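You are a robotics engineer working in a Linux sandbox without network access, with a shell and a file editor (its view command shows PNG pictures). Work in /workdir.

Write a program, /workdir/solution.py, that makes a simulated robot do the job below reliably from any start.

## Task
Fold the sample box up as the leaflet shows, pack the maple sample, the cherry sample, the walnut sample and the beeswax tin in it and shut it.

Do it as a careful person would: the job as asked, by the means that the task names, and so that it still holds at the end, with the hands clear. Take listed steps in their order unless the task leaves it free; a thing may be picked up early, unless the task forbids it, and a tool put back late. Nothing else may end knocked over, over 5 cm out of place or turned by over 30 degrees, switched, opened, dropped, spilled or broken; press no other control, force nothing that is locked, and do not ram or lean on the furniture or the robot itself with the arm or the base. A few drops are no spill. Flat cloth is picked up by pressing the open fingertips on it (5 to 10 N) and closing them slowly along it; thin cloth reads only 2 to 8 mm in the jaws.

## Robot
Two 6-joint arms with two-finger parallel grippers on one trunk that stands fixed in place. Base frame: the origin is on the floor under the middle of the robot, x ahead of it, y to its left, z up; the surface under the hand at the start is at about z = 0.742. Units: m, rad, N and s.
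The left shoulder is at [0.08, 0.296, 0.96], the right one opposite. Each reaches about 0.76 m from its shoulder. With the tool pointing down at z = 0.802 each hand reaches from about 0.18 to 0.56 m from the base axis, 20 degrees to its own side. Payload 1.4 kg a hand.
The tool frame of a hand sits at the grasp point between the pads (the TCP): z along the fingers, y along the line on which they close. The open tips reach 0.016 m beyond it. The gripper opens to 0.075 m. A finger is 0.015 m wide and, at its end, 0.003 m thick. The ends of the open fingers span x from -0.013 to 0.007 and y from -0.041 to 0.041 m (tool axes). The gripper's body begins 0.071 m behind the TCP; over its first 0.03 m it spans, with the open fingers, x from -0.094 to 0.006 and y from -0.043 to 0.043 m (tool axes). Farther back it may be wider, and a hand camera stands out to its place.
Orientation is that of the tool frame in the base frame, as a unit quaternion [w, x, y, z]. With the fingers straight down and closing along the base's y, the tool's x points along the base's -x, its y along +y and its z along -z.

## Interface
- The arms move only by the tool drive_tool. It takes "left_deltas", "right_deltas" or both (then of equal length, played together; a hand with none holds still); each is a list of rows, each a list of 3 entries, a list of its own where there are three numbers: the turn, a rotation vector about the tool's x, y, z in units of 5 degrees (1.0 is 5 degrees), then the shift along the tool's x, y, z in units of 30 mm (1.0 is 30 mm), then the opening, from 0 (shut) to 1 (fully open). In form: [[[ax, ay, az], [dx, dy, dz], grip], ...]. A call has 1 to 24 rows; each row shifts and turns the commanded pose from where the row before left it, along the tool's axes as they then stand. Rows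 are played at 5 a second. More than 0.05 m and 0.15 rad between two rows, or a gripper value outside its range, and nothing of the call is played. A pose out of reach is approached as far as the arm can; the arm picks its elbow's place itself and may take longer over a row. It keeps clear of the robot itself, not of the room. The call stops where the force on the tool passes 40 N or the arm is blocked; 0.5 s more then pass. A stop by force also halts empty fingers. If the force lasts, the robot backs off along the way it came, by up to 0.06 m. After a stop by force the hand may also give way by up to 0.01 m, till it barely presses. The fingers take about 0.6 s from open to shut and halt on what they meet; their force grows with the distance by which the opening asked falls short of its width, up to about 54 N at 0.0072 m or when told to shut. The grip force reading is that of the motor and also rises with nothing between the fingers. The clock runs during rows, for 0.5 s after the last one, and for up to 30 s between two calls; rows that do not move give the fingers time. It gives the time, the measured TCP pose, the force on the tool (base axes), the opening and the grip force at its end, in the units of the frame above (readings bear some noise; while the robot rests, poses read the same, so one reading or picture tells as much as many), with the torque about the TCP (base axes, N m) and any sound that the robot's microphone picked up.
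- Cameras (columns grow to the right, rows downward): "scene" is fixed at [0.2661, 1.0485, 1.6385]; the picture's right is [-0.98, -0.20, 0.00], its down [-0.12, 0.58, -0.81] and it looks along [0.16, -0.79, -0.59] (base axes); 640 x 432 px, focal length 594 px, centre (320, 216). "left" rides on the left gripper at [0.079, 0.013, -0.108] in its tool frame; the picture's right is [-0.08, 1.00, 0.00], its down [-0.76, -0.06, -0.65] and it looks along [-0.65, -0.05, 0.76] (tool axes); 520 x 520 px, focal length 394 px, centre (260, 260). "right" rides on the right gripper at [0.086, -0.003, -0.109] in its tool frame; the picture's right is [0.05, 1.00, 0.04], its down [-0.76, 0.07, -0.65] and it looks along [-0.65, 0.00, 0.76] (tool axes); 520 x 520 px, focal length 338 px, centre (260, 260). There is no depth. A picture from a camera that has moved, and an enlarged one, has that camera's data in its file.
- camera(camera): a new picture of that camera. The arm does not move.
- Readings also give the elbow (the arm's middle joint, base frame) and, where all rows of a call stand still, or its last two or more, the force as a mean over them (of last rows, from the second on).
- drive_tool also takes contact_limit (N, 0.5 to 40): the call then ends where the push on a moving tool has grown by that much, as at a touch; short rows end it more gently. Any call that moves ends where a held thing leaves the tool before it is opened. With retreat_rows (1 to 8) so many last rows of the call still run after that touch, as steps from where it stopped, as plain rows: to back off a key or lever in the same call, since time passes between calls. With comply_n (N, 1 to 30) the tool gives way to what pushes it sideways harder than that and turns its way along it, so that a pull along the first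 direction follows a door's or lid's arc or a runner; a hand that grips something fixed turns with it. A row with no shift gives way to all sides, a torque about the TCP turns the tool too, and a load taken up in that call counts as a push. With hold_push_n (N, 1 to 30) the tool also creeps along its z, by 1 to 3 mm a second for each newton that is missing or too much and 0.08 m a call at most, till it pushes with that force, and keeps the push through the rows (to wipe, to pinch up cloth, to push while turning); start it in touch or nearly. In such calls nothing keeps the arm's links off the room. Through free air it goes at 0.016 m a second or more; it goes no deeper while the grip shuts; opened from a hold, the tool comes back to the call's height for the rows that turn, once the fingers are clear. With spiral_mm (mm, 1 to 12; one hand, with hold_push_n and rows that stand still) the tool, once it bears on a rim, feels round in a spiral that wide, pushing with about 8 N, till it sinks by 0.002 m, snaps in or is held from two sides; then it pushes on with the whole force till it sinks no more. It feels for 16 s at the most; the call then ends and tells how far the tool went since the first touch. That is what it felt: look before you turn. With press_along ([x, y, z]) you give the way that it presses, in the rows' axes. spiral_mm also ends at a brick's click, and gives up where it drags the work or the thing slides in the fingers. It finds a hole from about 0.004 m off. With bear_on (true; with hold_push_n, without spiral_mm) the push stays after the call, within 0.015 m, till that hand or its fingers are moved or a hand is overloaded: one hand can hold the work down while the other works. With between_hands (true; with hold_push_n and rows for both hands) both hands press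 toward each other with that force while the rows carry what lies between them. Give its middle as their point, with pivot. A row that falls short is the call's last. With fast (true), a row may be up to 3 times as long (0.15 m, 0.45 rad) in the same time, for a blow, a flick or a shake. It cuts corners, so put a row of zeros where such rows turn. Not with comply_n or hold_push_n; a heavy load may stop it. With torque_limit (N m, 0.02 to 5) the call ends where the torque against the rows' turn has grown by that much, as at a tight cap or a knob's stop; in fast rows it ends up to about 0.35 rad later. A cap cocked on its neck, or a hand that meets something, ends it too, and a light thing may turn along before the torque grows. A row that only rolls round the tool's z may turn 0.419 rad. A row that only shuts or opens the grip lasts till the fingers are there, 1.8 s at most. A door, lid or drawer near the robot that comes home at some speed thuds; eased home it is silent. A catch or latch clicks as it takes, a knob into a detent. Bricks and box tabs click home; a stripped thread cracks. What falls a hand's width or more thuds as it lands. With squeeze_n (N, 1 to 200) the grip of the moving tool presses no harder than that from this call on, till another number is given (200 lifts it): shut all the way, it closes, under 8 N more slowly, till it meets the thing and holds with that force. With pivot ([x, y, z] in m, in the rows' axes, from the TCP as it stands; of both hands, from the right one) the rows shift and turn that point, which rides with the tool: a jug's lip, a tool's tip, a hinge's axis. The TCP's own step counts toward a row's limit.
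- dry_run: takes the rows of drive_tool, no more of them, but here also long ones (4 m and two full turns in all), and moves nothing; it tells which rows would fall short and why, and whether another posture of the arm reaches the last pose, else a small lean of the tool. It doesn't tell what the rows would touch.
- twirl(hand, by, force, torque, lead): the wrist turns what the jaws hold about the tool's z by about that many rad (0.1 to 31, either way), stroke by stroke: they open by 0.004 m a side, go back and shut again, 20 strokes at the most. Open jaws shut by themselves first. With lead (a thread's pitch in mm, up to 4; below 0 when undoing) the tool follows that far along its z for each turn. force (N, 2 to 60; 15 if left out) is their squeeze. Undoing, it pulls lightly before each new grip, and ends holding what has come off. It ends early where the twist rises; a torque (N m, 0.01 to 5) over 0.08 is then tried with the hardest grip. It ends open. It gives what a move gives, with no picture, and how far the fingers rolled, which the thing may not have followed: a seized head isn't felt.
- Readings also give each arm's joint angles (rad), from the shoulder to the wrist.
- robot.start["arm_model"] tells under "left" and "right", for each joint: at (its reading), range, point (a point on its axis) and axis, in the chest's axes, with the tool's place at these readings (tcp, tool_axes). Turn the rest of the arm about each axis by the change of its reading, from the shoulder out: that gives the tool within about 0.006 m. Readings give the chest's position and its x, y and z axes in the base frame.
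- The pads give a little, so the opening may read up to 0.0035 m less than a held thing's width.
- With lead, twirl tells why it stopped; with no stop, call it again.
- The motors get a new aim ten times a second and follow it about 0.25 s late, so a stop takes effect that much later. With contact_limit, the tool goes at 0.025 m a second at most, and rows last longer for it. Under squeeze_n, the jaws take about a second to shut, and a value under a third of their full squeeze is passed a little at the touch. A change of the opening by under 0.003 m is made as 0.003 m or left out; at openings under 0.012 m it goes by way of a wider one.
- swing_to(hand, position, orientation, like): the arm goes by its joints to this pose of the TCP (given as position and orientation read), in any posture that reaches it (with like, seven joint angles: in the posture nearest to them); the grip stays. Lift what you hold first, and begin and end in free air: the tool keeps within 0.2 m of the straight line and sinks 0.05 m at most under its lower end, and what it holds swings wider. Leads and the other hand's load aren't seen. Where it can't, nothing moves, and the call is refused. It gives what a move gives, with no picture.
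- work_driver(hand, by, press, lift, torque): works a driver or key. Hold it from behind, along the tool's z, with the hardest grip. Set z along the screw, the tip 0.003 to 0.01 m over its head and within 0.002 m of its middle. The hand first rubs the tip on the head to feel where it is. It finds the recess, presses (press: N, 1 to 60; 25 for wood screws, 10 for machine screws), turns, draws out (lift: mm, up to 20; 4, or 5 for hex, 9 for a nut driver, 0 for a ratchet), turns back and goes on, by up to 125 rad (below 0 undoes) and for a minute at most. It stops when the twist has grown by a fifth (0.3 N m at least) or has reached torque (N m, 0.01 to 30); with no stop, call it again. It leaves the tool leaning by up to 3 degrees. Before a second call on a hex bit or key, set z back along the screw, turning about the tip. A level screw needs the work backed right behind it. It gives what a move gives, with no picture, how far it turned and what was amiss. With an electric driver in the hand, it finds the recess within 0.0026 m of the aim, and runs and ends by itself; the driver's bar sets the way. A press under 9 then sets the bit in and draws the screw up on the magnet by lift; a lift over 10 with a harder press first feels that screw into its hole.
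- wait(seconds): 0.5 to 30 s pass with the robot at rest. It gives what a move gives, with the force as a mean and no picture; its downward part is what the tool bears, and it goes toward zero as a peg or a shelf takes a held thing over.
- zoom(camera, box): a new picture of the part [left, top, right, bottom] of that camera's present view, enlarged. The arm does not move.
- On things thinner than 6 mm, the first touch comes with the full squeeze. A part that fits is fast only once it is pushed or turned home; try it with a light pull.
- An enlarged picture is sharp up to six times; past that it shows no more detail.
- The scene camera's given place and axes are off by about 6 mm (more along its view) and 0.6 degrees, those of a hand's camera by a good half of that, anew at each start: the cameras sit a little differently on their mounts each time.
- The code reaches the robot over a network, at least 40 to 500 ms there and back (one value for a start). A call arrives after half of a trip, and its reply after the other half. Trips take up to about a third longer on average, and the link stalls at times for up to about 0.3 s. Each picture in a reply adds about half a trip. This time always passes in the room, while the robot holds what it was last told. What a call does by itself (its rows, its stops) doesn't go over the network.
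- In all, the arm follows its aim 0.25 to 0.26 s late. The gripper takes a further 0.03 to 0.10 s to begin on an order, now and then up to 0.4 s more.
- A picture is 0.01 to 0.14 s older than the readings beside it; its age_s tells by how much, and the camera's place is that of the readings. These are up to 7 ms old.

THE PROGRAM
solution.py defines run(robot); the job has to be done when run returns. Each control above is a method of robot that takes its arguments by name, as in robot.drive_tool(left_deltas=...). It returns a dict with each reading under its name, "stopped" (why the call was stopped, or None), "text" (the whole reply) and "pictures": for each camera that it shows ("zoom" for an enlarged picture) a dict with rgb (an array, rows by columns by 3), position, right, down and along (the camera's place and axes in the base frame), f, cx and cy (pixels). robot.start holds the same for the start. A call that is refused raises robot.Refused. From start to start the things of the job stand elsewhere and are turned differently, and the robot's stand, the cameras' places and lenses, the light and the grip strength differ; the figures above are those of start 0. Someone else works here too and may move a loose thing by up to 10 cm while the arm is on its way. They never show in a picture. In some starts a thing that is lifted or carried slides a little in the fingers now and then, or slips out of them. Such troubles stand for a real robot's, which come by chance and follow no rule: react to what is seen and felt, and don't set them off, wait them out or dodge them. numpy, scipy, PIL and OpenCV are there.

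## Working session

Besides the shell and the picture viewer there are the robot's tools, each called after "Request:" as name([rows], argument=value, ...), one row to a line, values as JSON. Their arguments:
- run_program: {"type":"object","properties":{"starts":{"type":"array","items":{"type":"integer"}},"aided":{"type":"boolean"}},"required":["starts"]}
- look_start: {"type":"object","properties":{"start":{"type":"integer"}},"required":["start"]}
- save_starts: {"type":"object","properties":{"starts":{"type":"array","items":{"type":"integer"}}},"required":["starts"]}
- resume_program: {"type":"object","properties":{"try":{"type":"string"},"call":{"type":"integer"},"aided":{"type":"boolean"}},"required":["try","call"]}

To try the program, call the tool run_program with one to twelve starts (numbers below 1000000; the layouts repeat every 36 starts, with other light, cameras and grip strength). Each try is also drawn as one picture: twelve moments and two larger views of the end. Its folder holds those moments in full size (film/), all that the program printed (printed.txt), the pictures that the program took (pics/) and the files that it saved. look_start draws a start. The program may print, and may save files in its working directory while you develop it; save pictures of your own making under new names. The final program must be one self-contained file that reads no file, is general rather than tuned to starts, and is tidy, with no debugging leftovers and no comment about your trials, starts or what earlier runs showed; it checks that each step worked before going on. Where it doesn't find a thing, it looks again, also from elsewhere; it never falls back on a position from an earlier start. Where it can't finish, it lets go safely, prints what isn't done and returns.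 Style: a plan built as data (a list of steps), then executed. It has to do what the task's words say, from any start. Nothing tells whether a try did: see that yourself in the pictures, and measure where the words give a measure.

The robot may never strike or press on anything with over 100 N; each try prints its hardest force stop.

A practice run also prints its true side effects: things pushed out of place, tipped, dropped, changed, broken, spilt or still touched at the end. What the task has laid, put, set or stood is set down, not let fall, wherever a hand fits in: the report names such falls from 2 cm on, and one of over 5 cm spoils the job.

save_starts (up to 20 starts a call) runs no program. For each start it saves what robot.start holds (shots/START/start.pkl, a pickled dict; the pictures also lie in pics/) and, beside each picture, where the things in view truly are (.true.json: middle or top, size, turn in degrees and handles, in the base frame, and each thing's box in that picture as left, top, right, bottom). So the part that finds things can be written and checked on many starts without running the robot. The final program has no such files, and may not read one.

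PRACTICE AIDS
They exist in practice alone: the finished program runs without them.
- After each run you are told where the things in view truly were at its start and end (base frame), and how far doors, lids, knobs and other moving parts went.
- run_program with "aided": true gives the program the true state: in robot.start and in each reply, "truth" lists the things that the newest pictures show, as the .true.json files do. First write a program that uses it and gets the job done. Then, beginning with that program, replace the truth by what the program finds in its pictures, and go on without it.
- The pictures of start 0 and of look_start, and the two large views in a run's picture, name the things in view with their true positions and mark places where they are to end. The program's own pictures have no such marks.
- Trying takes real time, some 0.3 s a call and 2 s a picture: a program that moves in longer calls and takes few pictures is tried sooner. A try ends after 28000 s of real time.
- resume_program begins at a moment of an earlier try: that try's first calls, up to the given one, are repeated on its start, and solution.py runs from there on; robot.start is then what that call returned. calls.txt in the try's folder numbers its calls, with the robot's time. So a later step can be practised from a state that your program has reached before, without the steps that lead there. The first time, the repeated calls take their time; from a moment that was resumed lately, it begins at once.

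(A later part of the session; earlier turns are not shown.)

```bash
cd /workdir && cat src/pack.py
```

```text
    # ------------------------------------------------------------ handling the things to pack

    def workplace(self, station):
        """The pose of the box at a station."""
        (frontward, least, from_rim, lidwards), near = STATIONS[station], self.carton.near
        ahead = next(x for x in np.arange(least, 1, CELL) if x > 0.55 or from_rim < self.tabletop.from_rim[
            tuple(cells(np.array([(x, near * (frontward - lidward)) for lidward in lidwards])).T)].min())
        return pose(turn(EZ, 90 + 90 * near), (ahead, near * frontward, self.carton.place[2, 3]))

    def hand_for(self, name):
        return HANDS[int(self.items[name].place[1, 3] < 0)]

    def update_items(self, views):
        """Moves the known things to where these pictures show them; tells which were seen."""
        def unlike(pair):
            return self.items[pair[0]].unlike(pair[1])

        matched = {}
        for name, item in sorted(itertools.product(self.items, self.items_in(views)), key=unlike):
            if (name not in matched and name not in self.packed and item not in matched.values()
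                    and item.is_round == self.items[name].is_round and unlike((name, item)) < 0.7):
                print('    seen', name, (item.place[:2, 3] - self.items[name].place[:2, 3]) * 1000, '%.2f' % unlike((name, item)), item.size[0] * 1000 // 1) #D
                matched[name], self.items[name].place = item, item.place
        return list(matched)

    def sights(self, name, view):
        """Whether a picture shows a thing about where it should be, on whatever ground. Notes its place."""
        known, seen = self.items[name], copy.copy(self.items[name])
        bare = view.smooth[(view.warmth < -0.075) & (view.hidden == 0)]
        seen.fit(view, np.median(bare, axis=0) if len(bare) else None)
        print('    sights', name, 'q %.2f unlike %.2f' % (seen.quality, known.unlike(seen)), mm(self, seen.place[:3, 3])[:2], (seen.place - known.place)[:2, 3] * 1000) #D
        if seen.quality < 0.66 or len(bare) > 5000 and known.unlike(seen) > 0.85:
            return False
        known.place = seen.place
        return True

    def find_item(self, name):
        """Looks for a thing from above its last place, then all over the table."""
        hand, point = self.hand_for(name), self.items[name].place[:3, 3]
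        self.viewpoint(hand, point, self.rig.arms[hand].chain.points[0] - point)
        if name in self.update_items([self.rig.look(hand)]):
            return
        self.park(other_hand(hand))
        for hands, jitter in (([hand], 0), ([other_hand(hand)], 0), (HANDS, 0.25)):
            if name in self.update_items(self.overview(hands, jitter)):
                return
        raise Failure(f"the {name} isn't found")

    def plan_carry(self, hand, name, places):
        """Picks one of the places (cost, pose) and a grasp, as the tool's pose in the thing's frame, that suits it."""
        item, options = self.items[name], []
        neighbours = [other.block() for other in self.items.values() if other is not item]
        for heading, lean in itertools.product(range(0, 360, 30 if item.is_round else 180), range(-50, 31, 10)):
            R = turn(EZ, heading) @ tool_axes(-EZ, EX) @ turn(EY, lean)
            grasp = tip_at(R, (0.005 + 0.005 * abs(R[2, 0])) * EZ)
            taking = [item.place @ grasp @ STAND_OFF, item.place @ grasp, raised(item.place @ grasp, 0.04)]
            tips = np.column_stack([apply(taking[1], [TIP + side * (item.size[1] / 2 + 0.01) * EY for side in (1, -1)]), [0.003] * 2])
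            crowding = max(0, 0.004 - min(block.clearance(tips) for block in neighbours)) * 1e4
            if self.postures(hand, taking):
                for cost, place in places:
                    place = place @ pose(turn(EZ, -heading))
                    options.append(Option(cost + abs(lean) / 2 + crowding, taking + [raised(place @ grasp, 0.07), place @ grasp], (grasp, place)))
        option = self.choose(hand, options, item.size[1], but=[*self.items, *ROLLED, "near back ear", "far back ear"])
        return option.postures, *option.detail

    def take(self, name, places):
        """Picks a thing up and carries it to above one of the places. Gives the hand and that place."""
        item, rig = self.items[name], self.rig
        for _ in range(5):
            hand, expected = self.hand_for(name), item.place
            self.park(other_hand(hand))
            try:
                postures, grasp, place = self.plan_carry(hand, name, places)
            except Failure:
                self.draw_closer(hand, name)
                continue
            self.set_gap(hand, 0.075)
            self.travel(hand, postures[0])
            if name not in self.update_items([rig.look(hand)]):
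                self.find_item(name)
            item.place = min((item.place @ pose(turn(EZ, angle)) for angle in range(0, 360, 1 if item.is_round else 180)),
                             key=lambda turned: abs(difference(expected, turned)[5]))
            if np.linalg.norm(difference(expected, item.place) * (1, 1, 0, 0, 0, 0.1)) > 0.025:
                continue
            self.travel(hand, postures[0])
            T, wide = item.place @ grasp, min(0.075, item.size[1] + 0.022)
            rig.move({hand: [Goal(raised(T, 0.03), opening=wide), Goal(T)]}, speed=0.08)
            self.settle(hand, Goal(T), 0.002)
            rig.move({hand: Goal(rig.aim(hand), opening=0)}, rest=5, squeeze_n=22)
            grasp = pose(None, EY * -apply(inverse(item.place) @ rig.tool(hand), TIP)) @ inverse(item.place) @ rig.tool(hand)
            rig.move({hand: Goal(raised(T, 0.04))}, speed=0.08)
            print('    took', name, 'gap %.1f' % (rig.gap(hand) * 1000), apply(grasp, TIP) * 1000) #D
            if self.grips(hand, name):
                item.size = item.size * (1 if item.is_round else rig.gap(hand) / item.size[1])
                rig.arms[hand].held = item.balls(inverse(grasp))
                self.carried, self.grasp = name, grasp
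                self.travel(hand, postures[3])
                return hand, place
        raise Failure(f"the {name} can't be picked up")

    def grips(self, hand, name):
        return abs(self.rig.gap(hand) - self.items[name].size[1]) < 0.008

    def put(self, hand, place, spare=0.018):
        """Lowers the held thing onto a place, opens the jaws by so much and rises."""
        rig, name, T = self.rig, self.carried, place @ self.grasp
        rig.move({hand: Goal(raised(T, 0.06))}, speed=0.08)
        self.settle(hand, Goal(raised(T, 0.06)))
        lowered = raised(rig.aim(hand), -0.0615)
        if not self.grips(hand, name):
            raise Failure(f"the {name} has slipped out of the fingers")
        rig.move({hand: [Goal(raised(lowered, 0.02)), Goal(lowered, rows=3)]}, speed=0.05)
        s1(self, hand, tag='put') #D
        rig.move({hand: [Goal(lowered, opening=rig.gap(hand) + spare), Goal(lowered, rows=5), Goal(raised(lowered, 0.07))]},
                 speed=0.06, squeeze_n=200)
        self.items[name].place, self.carried, rig.arms[hand].held = place, None, np.zeros((0, 4))

    def draw_closer(self, hand, name):
        """Drags a thing that is too far off for a grasp toward the shoulder, with the fingertips on its top."""
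        item, rig = self.items[name], self.rig
        home = (rig.arms[hand].chain.points[0] - item.place[:3, 3]) * (1, 1, 0)
        spot = apply(item.place, item.size * (0.25 * (item.place[:3, 0] @ unit(home)), 0, 1))
        options = []
        for aside, length in itertools.product(range(-45, 46, 15), (0.06, 0.1, 0.14)):
            pull = turn(EZ, aside) @ unit(home)
            track = np.vstack([item.balls(pose(None, pull * length * share) @ item.place) for share in (0.33, 0.67, 1)])
            room = min(thing.clearance(track - (0, 0, 0.008, 0)) for thing in self.low_things([name])[1:] + [self.tabletop])
            options.append((abs(np.linalg.norm(home - pull * length) - 0.45) + 10 * max(0, 0.012 - room), aside, pull * length))
        pull = min(options)[2]
        options = [Option(cost, [tip_at(R, point) for point in (spot + 0.03 * EZ, spot, spot + pull, spot + pull + 0.05 * EZ)])
                   for cost, R in self.leanings(hand, spot, 60)]
        option = self.choose(hand, options, but=[name])
        self.approach(hand, option, 0)
        _, first, last, above = option.poses
        force = 3 * unit(pull) - 7 * EZ
        rig.move({hand: [Goal(first), Goal(first, -7 * EZ, TIP), Goal(first, force, TIP), Goal(last, force, TIP), Goal(last), Goal(above)]}, speed=0.05)
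        print('    dragged', name, pull * 1000) #D
        item.place = pose(None, pull) @ item.place
        self.find_item(name)

    def clear_bench(self):
        """Sets the things to pack down within easy reach and out of the way of the folding."""
        places = [*map(self.workplace, STATIONS)]
        needed = [Block(place, (-0.06, -0.24, -1), (0.06, 0.38, 1)) for place in places[1:]]
        places += [blend(self.carton.place, places[0], share) for share in (0.15, 0.4, 0.7)]
        needed += [Block(place, (-u, front, -1), (u, back, 1)) for place in places
                   for u, front, back in ((0.16, -0.16, 0.28), (0.11, -0.21, 0.345))]

        def reach(name, point):
            return np.linalg.norm((point - self.rig.arms[self.hand_for(name)].chain.points[0])[:2])

        def in_the_way(name, place, margin):
            return min(block.clearance(self.items[name].balls(place)) for block in needed) < margin

        def free_spots(name, heading, margin):
            item, others, spots = self.items[name], self.low_things([name])[1:], []
            for point in GROUND[42::3, ::2].reshape(-1, 3) + self.table * EZ:
                place = pose(turn(EZ, heading), point)
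                if (0.22 < reach(name, point) < 0.54 and self.tabletop.room(item.corners(place)) > 0.008 + margin
                        and not in_the_way(name, place, margin)
                        and min(thing.clearance(item.balls(place)) for thing in others) > 0.016 + margin):
                    spots.append((100 * (abs(point[1]) + abs(point[0] - 0.33)), place))
            return [(cost, place @ pose(turn(EZ, angle))) for cost, place in sorted(spots, key=lambda spot: spot[0])[:100:10]
                    for angle in range(0, 360, 90 if item.is_round else 180)]

        tended = set()
        for _ in range(8):
            names = [name for name, item in self.items.items() if in_the_way(name, item.place, -0.02 * (name in tended))
                     or reach(name, item.place[:3, 3]) > 0.48 and name not in tended]
            if not names:
                return
            name = min(names, key=lambda name: reach(name, self.items[name].place[:3, 3]))
            spots = free_spots(name, 0, 0.012) or sum((free_spots(name, heading, 0) for heading in (0, 45, 90, 135)), [])
            if spots:
                self.put(*self.take(name, spots))
                print('  staged', name, self.items[name].place[:2, 3] * 1000) #D
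            tended.add(name)
        raise Failure("the things to pack stay in the way")

    def berth(self, name):
        """Where a thing goes in the box: the samples in a row from the front, the tin beside them, all clear of the wings."""
        (length, width, _), across = 1000 * self.items[SAMPLES[0]].size, 1000 * self.items[TIN].size[0]
        end = 88 - (176 - length - across) / 3
        lidwards = dict(zip(SAMPLES, (-54 + width / 2, -45 + 1.5 * width, 72 - width / 2)))
        spot = (across / 2 - end, -15) if name == TIN else (0 if name == SAMPLES[2] else end - length / 2, lidwards[name])
        return pose(self.carton.place[:3, :3], self.carton.at(*spot, 1.5))

    def pack(self, name):
        """Sets a thing down in the open box."""
        carton = self.carton
        if name in self.packed:
            return
        self.free_hands()
        before = carton.place
        hand, place = self.take(name, [(0, self.berth(name) @ pose(turn(EZ, angle))) for angle in (0, 180)])
        self.recheck(hand)
        self.put(hand, carton.place @ inverse(before) @ place, 0.0036)
        self.rig.robot.tag = 'packed' #D
        inside = self.sights(name, self.rig.look(hand)) or self.sights(name, self.inspect(hand))
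        self.rig.robot.tag = ''; items_truth(self) #D
        if not inside:
            raise Failure(f"the {name} isn't seen in the box")
        self.packed[name] = inverse(carton.place) @ self.items[name].place

    def close_ranks(self):
        """Pushes the first two samples together toward the front wall, leaving a slot for the flap."""
        rig, carton, width = self.rig, self.carton, 1000 * self.items[SAMPLES[0]].size[1]
        hand, nearer = min(HANDS, key=lambda hand: abs(rig.tool(hand)[1, 3])), carton.measure(self.berth(SAMPLES[0])[:3, 3])[0]
        first, last = 2 * width - 34, 2 * width - 62 + 1.2 * (43 - width)
        option = self.choose(hand, [Option(cost, [tip_at(R, carton.at(nearer, *spot)) for spot in ((first, 70), (first, 9), (last, 9))])
                                    for cost, R in Crease(carton, "back wall").straddles()])
        self.approach(hand, option, 0)
        moved = self.recheck(hand)
        above, behind, ahead = (moved @ T for T in option.poses)
        rig.move({hand: [Goal(raised(behind, 0.02)), Goal(behind)]}, speed=0.06)
        pushing = Goal(ahead, carton.way(0, -0.4, 0), TIP)
        rig.move({hand: pushing}, speed=0.03, rest=1)
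        self.settle(hand, pushing)
        s1(self, hand, tag='pushed') #D
        reached = carton.measure(apply(rig.tool(hand), TIP))[1]
        rig.move({hand: [Goal(behind), Goal(above)]}, speed=0.06)
        peek(self, hand, 'packed'); items_truth(self) #D
        if reached > last + 4:
            raise Failure("the samples don't close up")
```

```bash
cd /workdir && ls && wc -l src/*.py && cat mk && cat src/shut.py
```

```text
exp
mk
o2
out
outs
pics
runs
seg
shots
solution.py
src
src_ctx10a
src_ctx11a
src_ctx12a
src_ctx13a
src_ctx14a
src_ctx15a
src_ctx8
start0
tools
    85 src/arm.py
   236 src/carton.py
   108 src/dev.py
    60 src/dev0.py
   548 src/fold.py
     4 src/head.py
   158 src/items.py
   273 src/job.py
    88 src/job0.py
   157 src/kin.py
   225 src/pack.py
    97 src/plan.py
   287 src/rig.py
   205 src/see.py
   231 src/shut.py
   111 src/space.py
   158 src/survey.py
  3031 total
#!/bin/bash
cd /workdir/src; cat head.py $(cat ORDER) dev.py ../exp/$1.py > ../solution.py; date; [ -n "$2" ] && python3 ../tools/dry.py $3
true

    # ------------------------------------------------------------ the back wall and the lid

    def lidding(self, R, wall, lid, share=1.0):
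        """The goal for shut fingers that hold back wall and lid at these angles, their tips a little past the free edge."""
        carton, front = self.carton, self.carton.way(0, -1, 0)
        steep = 180 - self.ajar() + carton.angles["flap"] > 46
        name, lidward, angle = ("lid", 0.2855, wall + lid) if steep else ("flap", 0.328, wall + lid + 25)
        T = carton.frames({"back wall": wall, "lid": lid, "flap": carton.angles["flap"] + 10 * share})[name]
        edge = apply(T, (0, lidward, -CARD / 2))
        depth = min(np.interp(angle, (40, 90), (0.025, 0.032)), 1.1 * ((edge - corner_drop(R))[2] - self.table - 0.005))
        rise = np.interp(wall + lid, (60, 140), (30, -50))
        force = share * np.interp(wall + lid, (20, 60), (2, 1.2)) * (cosd(rise) * front + sind(rise) * EZ)
        corner = TIP + np.sign(R[:, 1] @ front) * 0.003 * EY
        return Goal(tip_at(R, edge + depth * (sind(28) * front - cosd(28) * EZ if angle < 62 else -T[:3, 1]), corner), force, corner)

    def lifting(self, R, stages):
        """The goals for a hand that comes down behind the lid and takes it through those stages that lie ahead."""
        carton = self.carton
        touching = self.lidding(R, carton.angles["back wall"], carton.angles["lid"], 0).pose
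        return ([Goal(pose(None, carton.way(0, 0.012 + 0.6 * up, up)) @ touching) for up in (0.055, 0)]
                + [self.lidding(R, *stage) for stage in stages[:-1] if sum(stage) > 178 - self.ajar()] + [self.lidding(R, *stages[-1])])

    def slanted(self, lidward, lean):
        """(Cost, orientation) of a hand that leans along the box, its fingers pointing toward the lid (1) or the front (-1)."""
        tilt = turn(np.cross(self.carton.way(0, lidward, 0), EZ), lean)
        for side, aside in itertools.product((1, -1), (0, 15, -15, 30, -30)):
            yield abs(aside) / 2, tilt @ tool_axes(-EZ, self.carton.way(side, 0, 0)) @ turn(EY, aside)

    def lifters(self, stages):
        options = [Option(cost, [goal.pose for goal in self.lifting(R, stages)], R) for cost, R in self.slanted(-1, 50)]
        return self.feasible(self.hand("lid"), options, but=self.carton.carried_by("back wall"))

    def raise_back(self, handles, least=30):
        """Folds the back wall up against the ears; let go, it springs about half way back."""
        hand, carton = self.hand("lid"), self.carton
        if carton.angles["back wall"] >= least:
            return
        self.free_hands()
        option = self.hold_by(other_hand(hand), handles, self.lifters(RISING))
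        R = option.detail
        self.approach(hand, option, 0, joining=True)
        self.recheck(hand)
        self.unsure = {"back wall": (10, 92), "lid": (-5, 90)}
        self.rig.move({hand: self.lifting(R, RISING)}, speed=0.06, rest=7)
        s1(self, hand); peek(self, tag='lid') #D
        peek(self, other_hand(hand), 'lid') #D
        eased = [self.lidding(R, *stage) for stage in ((72, 9, 0.5), (52, 3, 0), (30, 0, 0))]
        self.rig.move({hand: eased + [Goal(pose(None, carton.way(0, 0.04, 0.05)) @ eased[-1].pose)]}, speed=0.08, rest=1)
        carton.angles.update({"back wall": 39, "lid": 5})
        self.inspect(other_hand(hand))
        if carton.angles["back wall"] < least:
            raise Failure("the back wall doesn't come up")

    def lay_back(self, handles, most=20):
        """Bends the lid back down to the table, where its wings and its flap can be folded."""
        hand, rig, carton = self.hand("lid"), self.rig, self.carton

        def goal(R, share, off=0.0, force=0.0):
            T = carton.frames({name: share * carton.angles[name] for name in ("back wall", "lid")})["lid"]
            return Goal(tip_at(R, apply(T, (0, 0.165, CARD / 2 + off)), lowest(R)), -force * T[:3, 2], TIP)

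        if 180 - self.ajar() <= most:
            return
        options = [Option(cost, [goal(R, 1, 0.04).pose, goal(R, 1).pose, goal(R, 0).pose], R)
                   for cost, R in self.leanings(hand, carton.at(0, 150, 0), 20)]
        self.free_hands()
        option = self.hold_by(other_hand(hand), handles, self.feasible(hand, options, still=2))
        R = option.detail
        self.approach(hand, option, 0, joining=True)
        self.recheck(hand)
        self.unsure = {"back wall": (0, 50), "lid": (-10, 25)}
        rig.move({hand: [goal(R, 1), *(goal(R, share, force=2.5 - share) for share in (0.75, 0.5, 0.25)), goal(R, 0, force=12)]}, speed=0.06, rest=3)
        s1(self, hand); peek(self, tag='lid') #D
        rig.move({hand: [goal(R, 0), goal(R, 0.5), goal(R, 1, 0.04)]}, speed=0.08)
        carton.angles.update({"back wall": 10, "lid": 0})
        self.inspect(other_hand(hand))
        if 180 - self.ajar() > most:
            raise Failure("the lid doesn't stay down")

    def ajar(self):
        """By how many degrees the lid stands open."""
        return 180 - self.carton.angles["back wall"] - self.carton.angles["lid"]

    def pinning(self, R, ajar, radius, push, press, gap=0.07):
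        """The goal for a hand with one fingertip on the lid, so far from its crease, and the other behind the back wall."""
        carton = self.carton
        point = apply(carton.frames({"back wall": 90, "lid": 90 - ajar})["lid"], (0, 0.1325 + radius, -CARD / 2))
        tip = TIP + np.sign(R[2, 1]) * gap / 2 * EY
        steeper = turn(np.cross(carton.way(0, 1, 0), EZ), 14)
        return Goal(tip_at(steeper @ R, point, tip), carton.way(0, -push, -press), tip, gap)

    def tucking(self, R, lidward, up, push=0.0, press=0.0, nearer=0.0):
        """The goal for the upper corner of shut fingertips that point at the front of the box."""
        corner = TIP + np.sign(R[2, 1]) * 0.003 * EY
        return Goal(tip_at(R, self.carton.at(nearer, lidward, up), corner), self.carton.way(0, push, -press), corner)

    def guide_flap(self, R, S):
        """Bends the hanging flap in by its edge, a little harder each time, till the other hand can press it down behind the front wall."""
        hand, holder, rig, carton, push = self.hand("front"), self.hand("lid"), self.rig, self.carton, 3.5

        def work(*stages):
            """Gives how far in the guiding fingers have got, and how high the pressing one still is."""
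            goals = {hand: [], holder: []}
            for (nearer, lidward, up), force, ajar, press in stages:
                goals[hand].append(self.tucking(R, lidward, up, force, 0, nearer))
                goals[holder].append(self.pinning(S, ajar, 0.055 / cosd(ajar), max(force, 1.5), press))
            rig.move(goals, speed=0.03, rest=1)
            s1(self, hand, goals[hand][-1].point, '%.1f' % push); s1(self, holder, goals[holder][-1].point); peek(self, hand, 'lid') #D
            guide, presser = (carton.measure(apply(rig.tool(side), way[-1].point)) for side, way in goals.items())
            return guide[1], presser[2]

        work(((0, -116, 68), 0, 24, 3.2), ((0, -100, 68), 0.5, 24, 3.2), ((0, -85, 62), 2.8, 24, 4))
        for _ in range(8):
            short = -71.5 - work(((0, -70, 58), push, 24, 4.5))[0]
            if short < 0 and work(((15, -69, 58), push, 18, 9), ((40, -69, 58), push, 8, 17))[1] < 62:
                rig.move({hand: [self.tucking(R, -82, 60, 0, 0, 25), self.tucking(R, -116, 90)],
                          holder: self.pinning(S, 0, 0.055, 2, 15)}, speed=0.08)
                return
            push += np.clip(0.3 * short, 0.5, 1.5)
        raise Failure("the flap doesn't go in")

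    def tuck_flap(self):
        """Brings the lid over with one hand; the other steadies the box, then guides the flap in behind the front wall."""
        hand, holder, rig, carton = self.hand("front"), self.hand("lid"), self.rig, self.carton
        stages, steeper = (*RISING, (90, 30), (90, 45)), turn(np.cross(carton.way(0, -1, 0), EZ), 27)
        if self.ajar() < 13:
            return
        self.free_hands()
        options = [Option(cost, [self.tucking(*stage).pose for stage in ((R, -135, 115), (R, -74, 57), (steeper @ R, -69, 58))], R)
                   for cost, R in self.slanted(1, 45)]
        lifter, option = self.team(self.lifters(stages), self.feasible(hand, options, but=ROLLED, still=1))
        R, S = option.detail, lifter.detail
        self.approach(holder, lifter, 0)
        self.approach(hand, option, 0, joining=True)
        self.recheck(*HANDS)
        rig.move({hand: [self.tucking(R, -74, *stage) for stage in ((64,), (56,), (57, 1.5, 10))]}, speed=0.06)
        self.unsure = CLOSING
        rig.move({holder: [*self.lifting(S, stages), self.pinning(S, 43, 0.105, 0.8, 1.6, 0),
                           self.pinning(S, 42, 0.062, 1, 3), self.pinning(S, 33, 0.062, 1.2, 3)]}, speed=0.06)
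        rig.move({hand: [self.tucking(R, -74, 57), self.tucking(R, -84, 62), self.tucking(R, -116, 60), self.tucking(steeper @ R, -116, 68)]}, speed=0.1)
        self.guide_flap(steeper @ R, S)
        carton.angles.update({"back wall": 88, "lid": 90, "flap": 88})
        self.inspect(hand)
        if self.ajar() >= 13:
            raise Failure("the flap doesn't stay behind the front wall")

    def press_lid(self):
        """Presses the lid home, where the spring of its flap keeps it."""
        hand, carton = self.hand("front"), self.carton
        options = [Option(cost, [tip_at(R, carton.at(0, -50, up), lowest(R)) for up in (110, 52)])
                   for cost, R in self.leanings(hand, carton.at(0, -50, 50), 30)]
        option = self.choose(hand, options, still=1)
        self.approach(hand, option, 0)
        T, self.unsure = self.recheck(hand) @ option.poses[1], CLOSING
        self.rig.move({hand: [Goal(T, -4 * EZ, TIP), Goal(T, carton.way(0, -1, -14), TIP)]}, speed=0.04, rest=3)
        s1(self, hand, lowest(T), 'pressed'); peek(self, tag='lid') #D
        height = carton.measure(apply(self.rig.tool(hand), lowest(T)))[2]
        self.inspect(hand)
        if height > 57 or self.ajar() > 8:
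            raise Failure("the lid doesn't stay shut")

    # ------------------------------------------------------------ mishaps

    def back_off(self):
        """Gets both hands clear, whatever they were doing: a lifted box is set down, then the worker leaves, then the holder."""
        rig = self.rig
        for hand, T in self.clasping.items():
            if rig.tool(hand)[2, 3] > T[2, 3] + 0.01:
                with contextlib.suppress(Failure):
                    rig.move({hand: Goal(T)}, speed=0.08, rest=1)
        for hand in sorted(HANDS, key=lambda hand: hand in self.clasping or rig.arms[hand].load[2] < -5):
            try:
                self.leave(hand)
            except Failure:
                self.leave(other_hand(hand))
                self.leave(hand)
        for hand in HANDS:
            with contextlib.suppress(Failure):
                self.park(hand)
        for hand in HANDS:
            self.park(hand)

    def leave(self, hand):
        """Lets go of what a hand touches. A thing that is still held goes back to its place."""
        rig, arm = self.rig, self.rig.arms[hand]
        if len(arm.held) and self.grips(hand, self.carried):
            place = self.items[self.carried].place
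            self.rise(hand)
            self.travel(hand, arm.solve(raised(place @ self.grasp, 0.06), USUAL_POSTURE)[0])
            self.put(hand, place)
        elif len(arm.held):
            self.items[self.carried].place = pose(self.items[self.carried].place[:3, :3], (*rig.tool(hand)[:2, 3], self.table))
            self.carried, arm.held = None, np.zeros((0, 4))
        wider = min(0.075, rig.gap(hand) + 0.012) if rig.gap(hand) > 0.0005 or hand in self.clasping else 0
        rig.move({hand: [Goal(rig.tool(hand), opening=wider)]}, rest=4, squeeze_n=200)
        self.clasping.pop(hand, None)
        self.rise(hand)

    def rise(self, hand):
        """Draws a hand up and back along its fingers till it is over the box's walls."""
        T = self.rig.aim(hand)
        way = unit(EZ - T[:3, 2])
        for height in (0.13, 0.1, 0.07):
            above = pose(None, way / way[2] * max(0, self.table + height - apply(T, TIP)[2])) @ T
            if self.postures(hand, [above]):
                return self.rig.move({hand: Goal(above)}, speed=0.08)

    def find_box(self):
        try:
            self.inspect(self.hand("front"), 0.048)
        except Failure:
            self.inspect(self.hand("lid"), 0.048)

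    def carry_out(self, words, moves):
        """Does a step of the plan; after a mishap it looks at the box and begins the step anew. Tells whether it worked."""
        for self.setbacks in range(4):
            try:
                if self.setbacks:
                    self.back_off()
                if self.setbacks and self.carton:
                    self.find_box()
                for action, *arguments in moves:
                    dev_before(self, action, arguments) #D
                    action(self, *arguments)
                    dev_after(self) #D
                return True
            except Exception as trouble:
                print(f"Trouble at the step '{words}': {trouble}.")
                dev_trouble(self) #D
        return False
```

```bash
cd /workdir && cat src/plan.py src/head.py src/dev.py && cat exp/full.py
```

```text
# ---------------------------------------------------------------- the plan

def spots(nearers, lidwards, best, per_cm=2.5):
    """Places on the box (cost, mm nearer, mm lidward), dearer with their distance from the best one."""
    return [(per_cm * np.hypot(u - best[0], v - best[1]) / 10, u, v) for u in nearers for v in lidwards]


def walls(names, alongs, best):
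    """Places at which to clasp these walls, in mm along them."""
    across = {"near side": 96.5, "far side": -96.5, "front wall": -78, "flap": 285.5}
    return {name: [(abs(along - best) / 10, *((across[name], along) if name in SIDES else (along, across[name])))
                   for along in alongs] for name in names}


SIDES = ("near side", "far side")
LAGS = (0, 0.3, 0.6, 0.9)
FRONT_WALL = walls(["front wall"], (-30, 0, 30), 0)
ON_BASE = spots((-35, 0, 35), (15, 40, 60), (0, 0))
ON_LID = spots((-35, 0, 35), (155, 175, 200), (0, 210))
ALONG_MIDDLE = spots((0,), (50, 110, 160, 210), (0, 50), 0.4)
ALONG_SIDE = spots((0,), (-68, -45, -20), (0, 0), 1.5)
ALONG_WING = spots((0,), (235, 252), (0, 225), 1.5)
ALONG_FLAP = spots((-40, 0, 40), (300,), (0, 300), 1.5)

NEAR_SIDE = walls(["near side"], (-62, -40, -20), 0)
TO_FRONT, TO_BACK = (Job.haul, "front", NEAR_SIDE), (Job.haul, "back", FRONT_WALL)
ABOUT_FRONT, ABOUT_BACK = (*TO_FRONT, 0.022), (*TO_BACK, 0.022)

# Each step: what it does, then its moves, each a method with its arguments. A move whose work is done already is passed over.
PLAN = [
    ("find the blank and the things to pack", (Job.look_around,)),
    ("set the things to pack aside", (Job.clear_bench,)),
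    ("bring the blank within reach", (Job.slide, "first")),
    ("measure the arms against the blank", (Job.recalibrate,)),
    ("fold up the near side",
     (Job.slide, "first"),
     (Job.prise, "near side", spots((0,), (45, 64), (0, 50), 1), spots((0,), (-61, -50), (0, -50), 1)),
     (Job.fold, "front", "near side", ALONG_SIDE, ON_BASE, 157, 78)),
    ("fold up the far side",
     TO_FRONT,
     (Job.lever, "front", "far side", spots((-120, -128), (30, 50, 68), (-110, 30), 3), NEAR_SIDE, 46, LAGS),
     (Job.fold, "front", "far side", ALONG_SIDE, ON_BASE, 166, 84),
     (Job.fold, "front", "near side", ALONG_SIDE, ON_BASE, 160, 84)),
    ("start the front ears' creases",
     ABOUT_FRONT,
     (Job.twist, "far front ear", ALONG_MIDDLE),
     (Job.twist, "near front ear", ALONG_MIDDLE)),
    ("start the wall top's crease",
     ABOUT_FRONT,
     (Job.lever, "lid", "wall top", spots((-30, 0, 30), (-129,), (0, -129), 1), walls(SIDES, (0, 20, 40, 62), 20), 45, LAGS)),
    ("turn in the front ears",
     ABOUT_FRONT,
     (Job.nip, "front", "far front ear", ALONG_MIDDLE),
     (Job.nip, "front", "near front ear", ALONG_MIDDLE)),
    ("roll the front wall over the ears and lock it", ABOUT_FRONT, (Job.roll_front, ON_BASE)),
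    ("turn in the back ears",
     TO_BACK,
     (Job.nip, "lid", "far back ear", walls(["near side", "front wall"], (-45, -20), 0)),
     (Job.nip, "lid", "near back ear", walls(["far side", "front wall"], (-45, -20), 0))),
    ("start the flap's crease",
     ABOUT_BACK,
     (Job.lever, "front", "flap", spots((-40, 0, 40), (304, 312), (0, 300), 1), walls(SIDES, (-30, 0, 30, 55), 30), 42, LAGS)),
    ("start the near wing's crease",
     (Job.haul, "wing", FRONT_WALL),
     (Job.lever, "front", "near wing", spots((114, 122), (200, 225, 250), (105, 215), 2),
      walls(["far side", "front wall"], (-30, 0, 30), 0), 46)),
    ("start the far wing's crease",
     ABOUT_BACK,
     (Job.lever, "front", "far wing", spots((-114, -122), (200, 225, 250), (-105, 215), 2),
      walls(["near side", "front wall"], (0, 30, 60), 20), 43)),
    ("fold up the back wall", TO_BACK, (Job.raise_back, FRONT_WALL)),
    ("fold in the wings and the flap",
     ABOUT_BACK,
     (Job.lay_back, FRONT_WALL),
     (Job.fold, "lid", "near wing", ALONG_WING, ON_LID, 177, 88, 96),
     (Job.fold, "lid", "far wing", ALONG_WING, ON_LID, 177, 88, 96),
     (Job.fold, "lid", "flap", ALONG_FLAP, ON_LID, 88, 37)),
    ("lift the lid off the table", TO_BACK, (Job.hoist, "back wall", ON_BASE, walls(["flap"], (-30, 0, 30), 0), 46)),
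    ("pack the maple sample", ABOUT_BACK, (Job.pack, "maple sample")),
    ("pack the cherry sample", ABOUT_BACK, (Job.pack, "cherry sample"), (Job.close_ranks,)),
    ("pack the walnut sample", ABOUT_BACK, (Job.pack, "walnut sample")),
    ("pack the beeswax tin", ABOUT_BACK, (Job.pack, "beeswax tin")),
    ("shut the lid", ABOUT_BACK, (Job.tuck_flap,), (Job.press_lid,)),
]


def run(robot):
    job = Job(robot)
    for number, (words, *moves) in enumerate(PLAN):
        if not job.carry_out(words, moves):
            print("Not done: " + "; ".join(step[0] for step in PLAN[number:]) + ".")
            break
    else:
        print("The box is folded, packed and shut.")
    job.carry_out("take the hands away", [(Job.back_off,)])
import sys as _sys
class _M:
    def __init__(s,g): s.__dict__=g
__name__='sol'; _sys.modules['sol']=_M(globals())


import copy, pickle, time, os, traceback
np.set_printoptions(precision=1,suppress=True,linewidth=200)
class Spy:
    """Logs every call."""
    def __init__(s,robot):
        s.robot=robot; s.start=robot.start; s.Refused=robot.Refused; s.log=[]; s.n=0; s.tag=''; s.last=robot.start; s.truth={}; s.job=None
    def __getattr__(s,name):
        f=getattr(s.robot,name)
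        def call(**kw):
            s.n+=1
            r=f(**kw)
            if 'clock' in r:
                if r.get('truth'): s.truth={t['name'].replace('sample box ',''):t for t in r['truth']}
                s.last=r; s.log.append(dict(kind='move',box=angles(s),n=s.n,tag=s.tag,grip={h:a.grip for h,a in s.job.rig.arms.items()} if s.job else None,load={h:a.load for h,a in s.job.rig.arms.items()} if s.job else None,sent={h:a.sent.copy() for h,a in s.job.rig.arms.items()} if s.job else None,aim={h:a.aim.copy() for h,a in s.job.rig.arms.items()} if s.job else None,r={k:v for k,v in r.items() if k not in('pictures','truth')}))
                extra=[l for l in r['text'].split('\n') if not l.startswith(('left_','right_','clock','chest','left joints','right joints','stops so far'))]
                if extra: print('   [%d]'%s.n,' | '.join(extra)[:300])
            for k,p in (r.get('pictures') or {}).items():
                if r.get('truth'): s.truth={t['name'].replace('sample box ',''):t for t in r['truth']}
                s.log.append(dict(kind='pic',n=s.n,cam=kw.get('camera',k),tag=s.tag,pic=p,truth=s.truth,r={k:v for k,v in s.last.items() if k not in('pictures','truth')}))
            return r
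        return call
def angles(spy):
    T=spy.truth; b=T.get('sample box')
    return ' '.join('%s=%g'%(''.join(w[0] for w in n.split()) if n!='lid' else 'lid',t['now']) for n,t in sorted(T.items()) if 'now' in t and abs(t['now'])>1.5)+(' box %s %s tilt %s'%(b['centre'],b['yaw'],b['tilt']) if b else '')
def checkpoint(job,name):
    spy=job.rig.robot; job.rig.robot=None
    pickle.dump((job,spy.n,spy.start),open('ck_%s.pkl'%name,'wb')); job.rig.robot=spy
    print('CHECKPOINT',name,'call',spy.n,'clock',spy.last['clock'])
def restore(spy,path,later=None):
    import glob
    job,n,start=pickle.load(open(glob.glob('/workdir/runs/'+path.replace('/','*/ck_')+'.pkl')[0],'rb'))
    [a.__dict__.update(chain=Chain(start,h)) for h,a in job.rig.arms.items()]; job.rig.robot=spy; job.rig.reply=spy.start if 'clock' in spy.start else job.rig.reply; spy.last=job.rig.reply; spy.start=start; spy.n=n; spy.job=job
    for k,v in Job(type('R',(),dict(start=start))).__dict__.items(): job.__dict__.setdefault(k,v)
    for a in job.rig.arms.values(): a.__dict__.setdefault('adrift',False)
    if isinstance(job.clasping,set): job.clasping={h:job.rig.aim(h) for h in job.clasping}
    if job.carton: job.carton.panels=Carton(job.carton.place).panels
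    if job.carton and job.carton.locked: job.carton.angles.update({'wall top':84,'inner wall':95.5,'near side':89.5,'far side':89.5}); job.carton.locked|={'near side','far side'}
    if later:
        r,n=later.split(':'); spy.n=int(n); e=[e for e in pickle.load(open(glob.glob('/workdir/runs/'+r+'*/log.pkl')[0],'rb'))['log'] if e['kind']=='move' and e['n']<=int(n)][-1]
        job.rig.reply=spy.last=e['r']
        for h,a in job.rig.arms.items(): a.sent=e['sent'][h]; a.aim=e['aim'][h]; a.grip=e.get('grip',{}).get(h,min(1,e['r'][h+'_finger_gap']/.075)); a.load=e.get('load',{}).get(h,np.zeros(6))
    return job
def run(robot):
    spy=Spy(robot)
    try: main(spy)
    except (Exception,Abort): traceback.print_exc(file=_sys.stdout)
    finally:
        pickle.dump(dict(start=spy.start,log=spy.log),open('log.pkl','wb'))
        print(' '*2400)


def tname(c,n):
    n=n.replace('near','right' if c.near>0 else 'left').replace('far','left' if c.near>0 else 'right')
    return n.replace('wing','lid wing').replace('flap','lid flap')
def short(n): return ''.join(w[0] for w in n.split()) if ' ' in n and 'wing' not in n else n.replace('ear ','').replace('ar ','')
def report(job,views,before,unsure,reach,tally,c):
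    spy=job.rig.robot; T={}
    for e in [e for e in spy.log if e['kind']=='pic'][-len(views):]: T.update(e['truth'])
    spy.log.append(dict(kind='watch',n=spy.n,before=before,after=copy.deepcopy(c),places=[v.place for v in views],hidden=[np.packbits(v.hidden) for v in views],unsure=unsure,reach=reach,truth=T))
    out=[]
    for n,a in c.angles.items():
        t=T.get(tname(c,n),{}).get('now')
        if n in (unsure or {}) or (t is not None and abs(t-a)>3): out.append('%s=%.0f(%s)[%d/%d]'%(short(n),a,t,*tally[n]))
    d=difference(before[0].place,c.place); b=T.get('sample box')
    print('  [%d] watch'%spy.n,' '.join(out),'fit %d/%d'%tuple(sum(tally.values())),'moved',(d[:2]*1000).round(),'%.1f'%np.degrees(d[5]),*(('err',((c.place[:3,3]-b['centre'])*1000).round(),'tilt',b['tilt']) if b else ()))
def peek(job,cam='scene',tag=''):
    spy=job.rig.robot; spy.tag=tag
    if cam=='scene': c=job.carton.corners(); job.rig.look_scene(np.vstack([c,c+0.05*EZ]))
    else: spy.camera(camera=cam)
    spy.tag=''; print(f'  [{spy.n}] {tag}:',angles(spy))
def mm(job,p): return (apply(inverse(job.carton.place),p)*1000*(job.carton.near,1,1)).round(1)
def dirn(job,f): return (job.carton.place[:3,:3].T@f*(job.carton.near,1,1)).round(1)
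def s1(job,h,tip=None,tag=''):
    rig=job.rig; tip=TIP if tip is None else tip
    print('   ',tag,h[0],'aim',mm(job,apply(rig.aim(h),tip)),'is',mm(job,apply(rig.tool(h),tip)),'F',dirn(job,rig.reply[h+'_force']),'push',dirn(job,rig.push(h,tip)),'g%.1f'%(rig.gap(h)*1000))
def s2(job,h,tag):
    rig=job.rig; print('    ',tag,mm(job,apply(rig.tool(h),TIP)),'g%.1f'%(rig.gap(h)*1000),'gf',rig.reply[h+'_gripper_force'],dirn(job,rig.push(h,TIP)),re.sub(r'[lr]be=\S+ | box.*','',angles(rig.robot)))
def true_angle(job,n): return job.rig.robot.truth.get(tname(job.carton,n),{}).get('now')
class Abort(BaseException): pass
DEV=dict(step=0,move=0,t=0,troubles=0,most=5)
def dev_before(job,action,args):
    DEV['t']=time.time(); DEV['n']=job.rig.robot.n; print('MOVE %d.%d'%(DEV['step'],DEV['move']),action.__name__,*[a for a in args if isinstance(a,str)],'call',job.rig.robot.n)
def dev_after(job):
    if job.rig.robot.n>DEV['n']: checkpoint(job,'m%d.%d'%(DEV['step'],DEV['move'])); print('   DONE (%.0f s)'%(time.time()-DEV['t']),angles(job.rig.robot))
    DEV['move']+=1
def dev_trouble(job):
    if not isinstance(_sys.exc_info()[1],Failure): traceback.print_exc(file=_sys.stdout); DEV['troubles']+=2
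    tb=traceback.extract_tb(_sys.exc_info()[2]); print('   TROUBLE at call',job.rig.robot.n,'>'.join(f.name for f in tb[1:]),angles(job.rig.robot))
    if job.carton: peek(job,tag='trouble')
    for h in HANDS: peek(job,h,'trouble')
    checkpoint(job,'t%d.%d'%(DEV['step'],DEV['move'])); DEV['move']+=1; DEV['troubles']+=1
    if DEV['troubles']>=DEV['most']: raise Abort
def steps(job,first,last=None,skip=0):
    for k,(words,*moves) in list(enumerate(PLAN))[first:last]:
        DEV.update(step=k,move=skip); print('STEP',k,words)
        if not job.carry_out(words,moves[skip:]): print('GAVE UP'); return
        skip=0
    if last is None: job.carry_out('away',[(Job.back_off,)]); print('ALL DONE',angles(job.rig.robot))
def tell(job,what,o,more=''):
    T=o.poses[min(1,len(o.poses)-1)]; f=lambda v:'('+' '.join('%.0f'%x for x in v)+')'
    if job.carton: print('   %s cost %.0f room %.2f at %s lean %.0f z %s q %s q3>%.0f %s'%(what,o.cost,o.room,f(mm(job,apply(T,TIP))),np.degrees(np.arccos(min(1,-T[2,2]))),f(dirn(job,T[:3,2]*100)[:2]),f(np.degrees(o.postures[0])),np.degrees(min(q[2] for q in o.postures)),more),o.detail if isinstance(o.detail,(int,float)) else '')
def items_truth(job):
    T=job.rig.robot.truth
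    if 'sample box' not in T: return
    b=T['sample box']; B=pose(turn(EZ,b['yaw']),b['centre'])
    print('    items',[(n[:3],*(apply(inverse(B),T[n]['centre'])*1000*(job.carton.near,1,1)).round().astype(int).tolist(),round((T[n]['yaw']-b['yaw']+90)%180-90)) for n in job.items if n in T],'want',[job.carton.measure(job.berth(n)[:3,3])[:2].round().astype(int).tolist() for n in job.items])
def main(spy):
    job=spy.job=Job(spy); steps(job,0)
```

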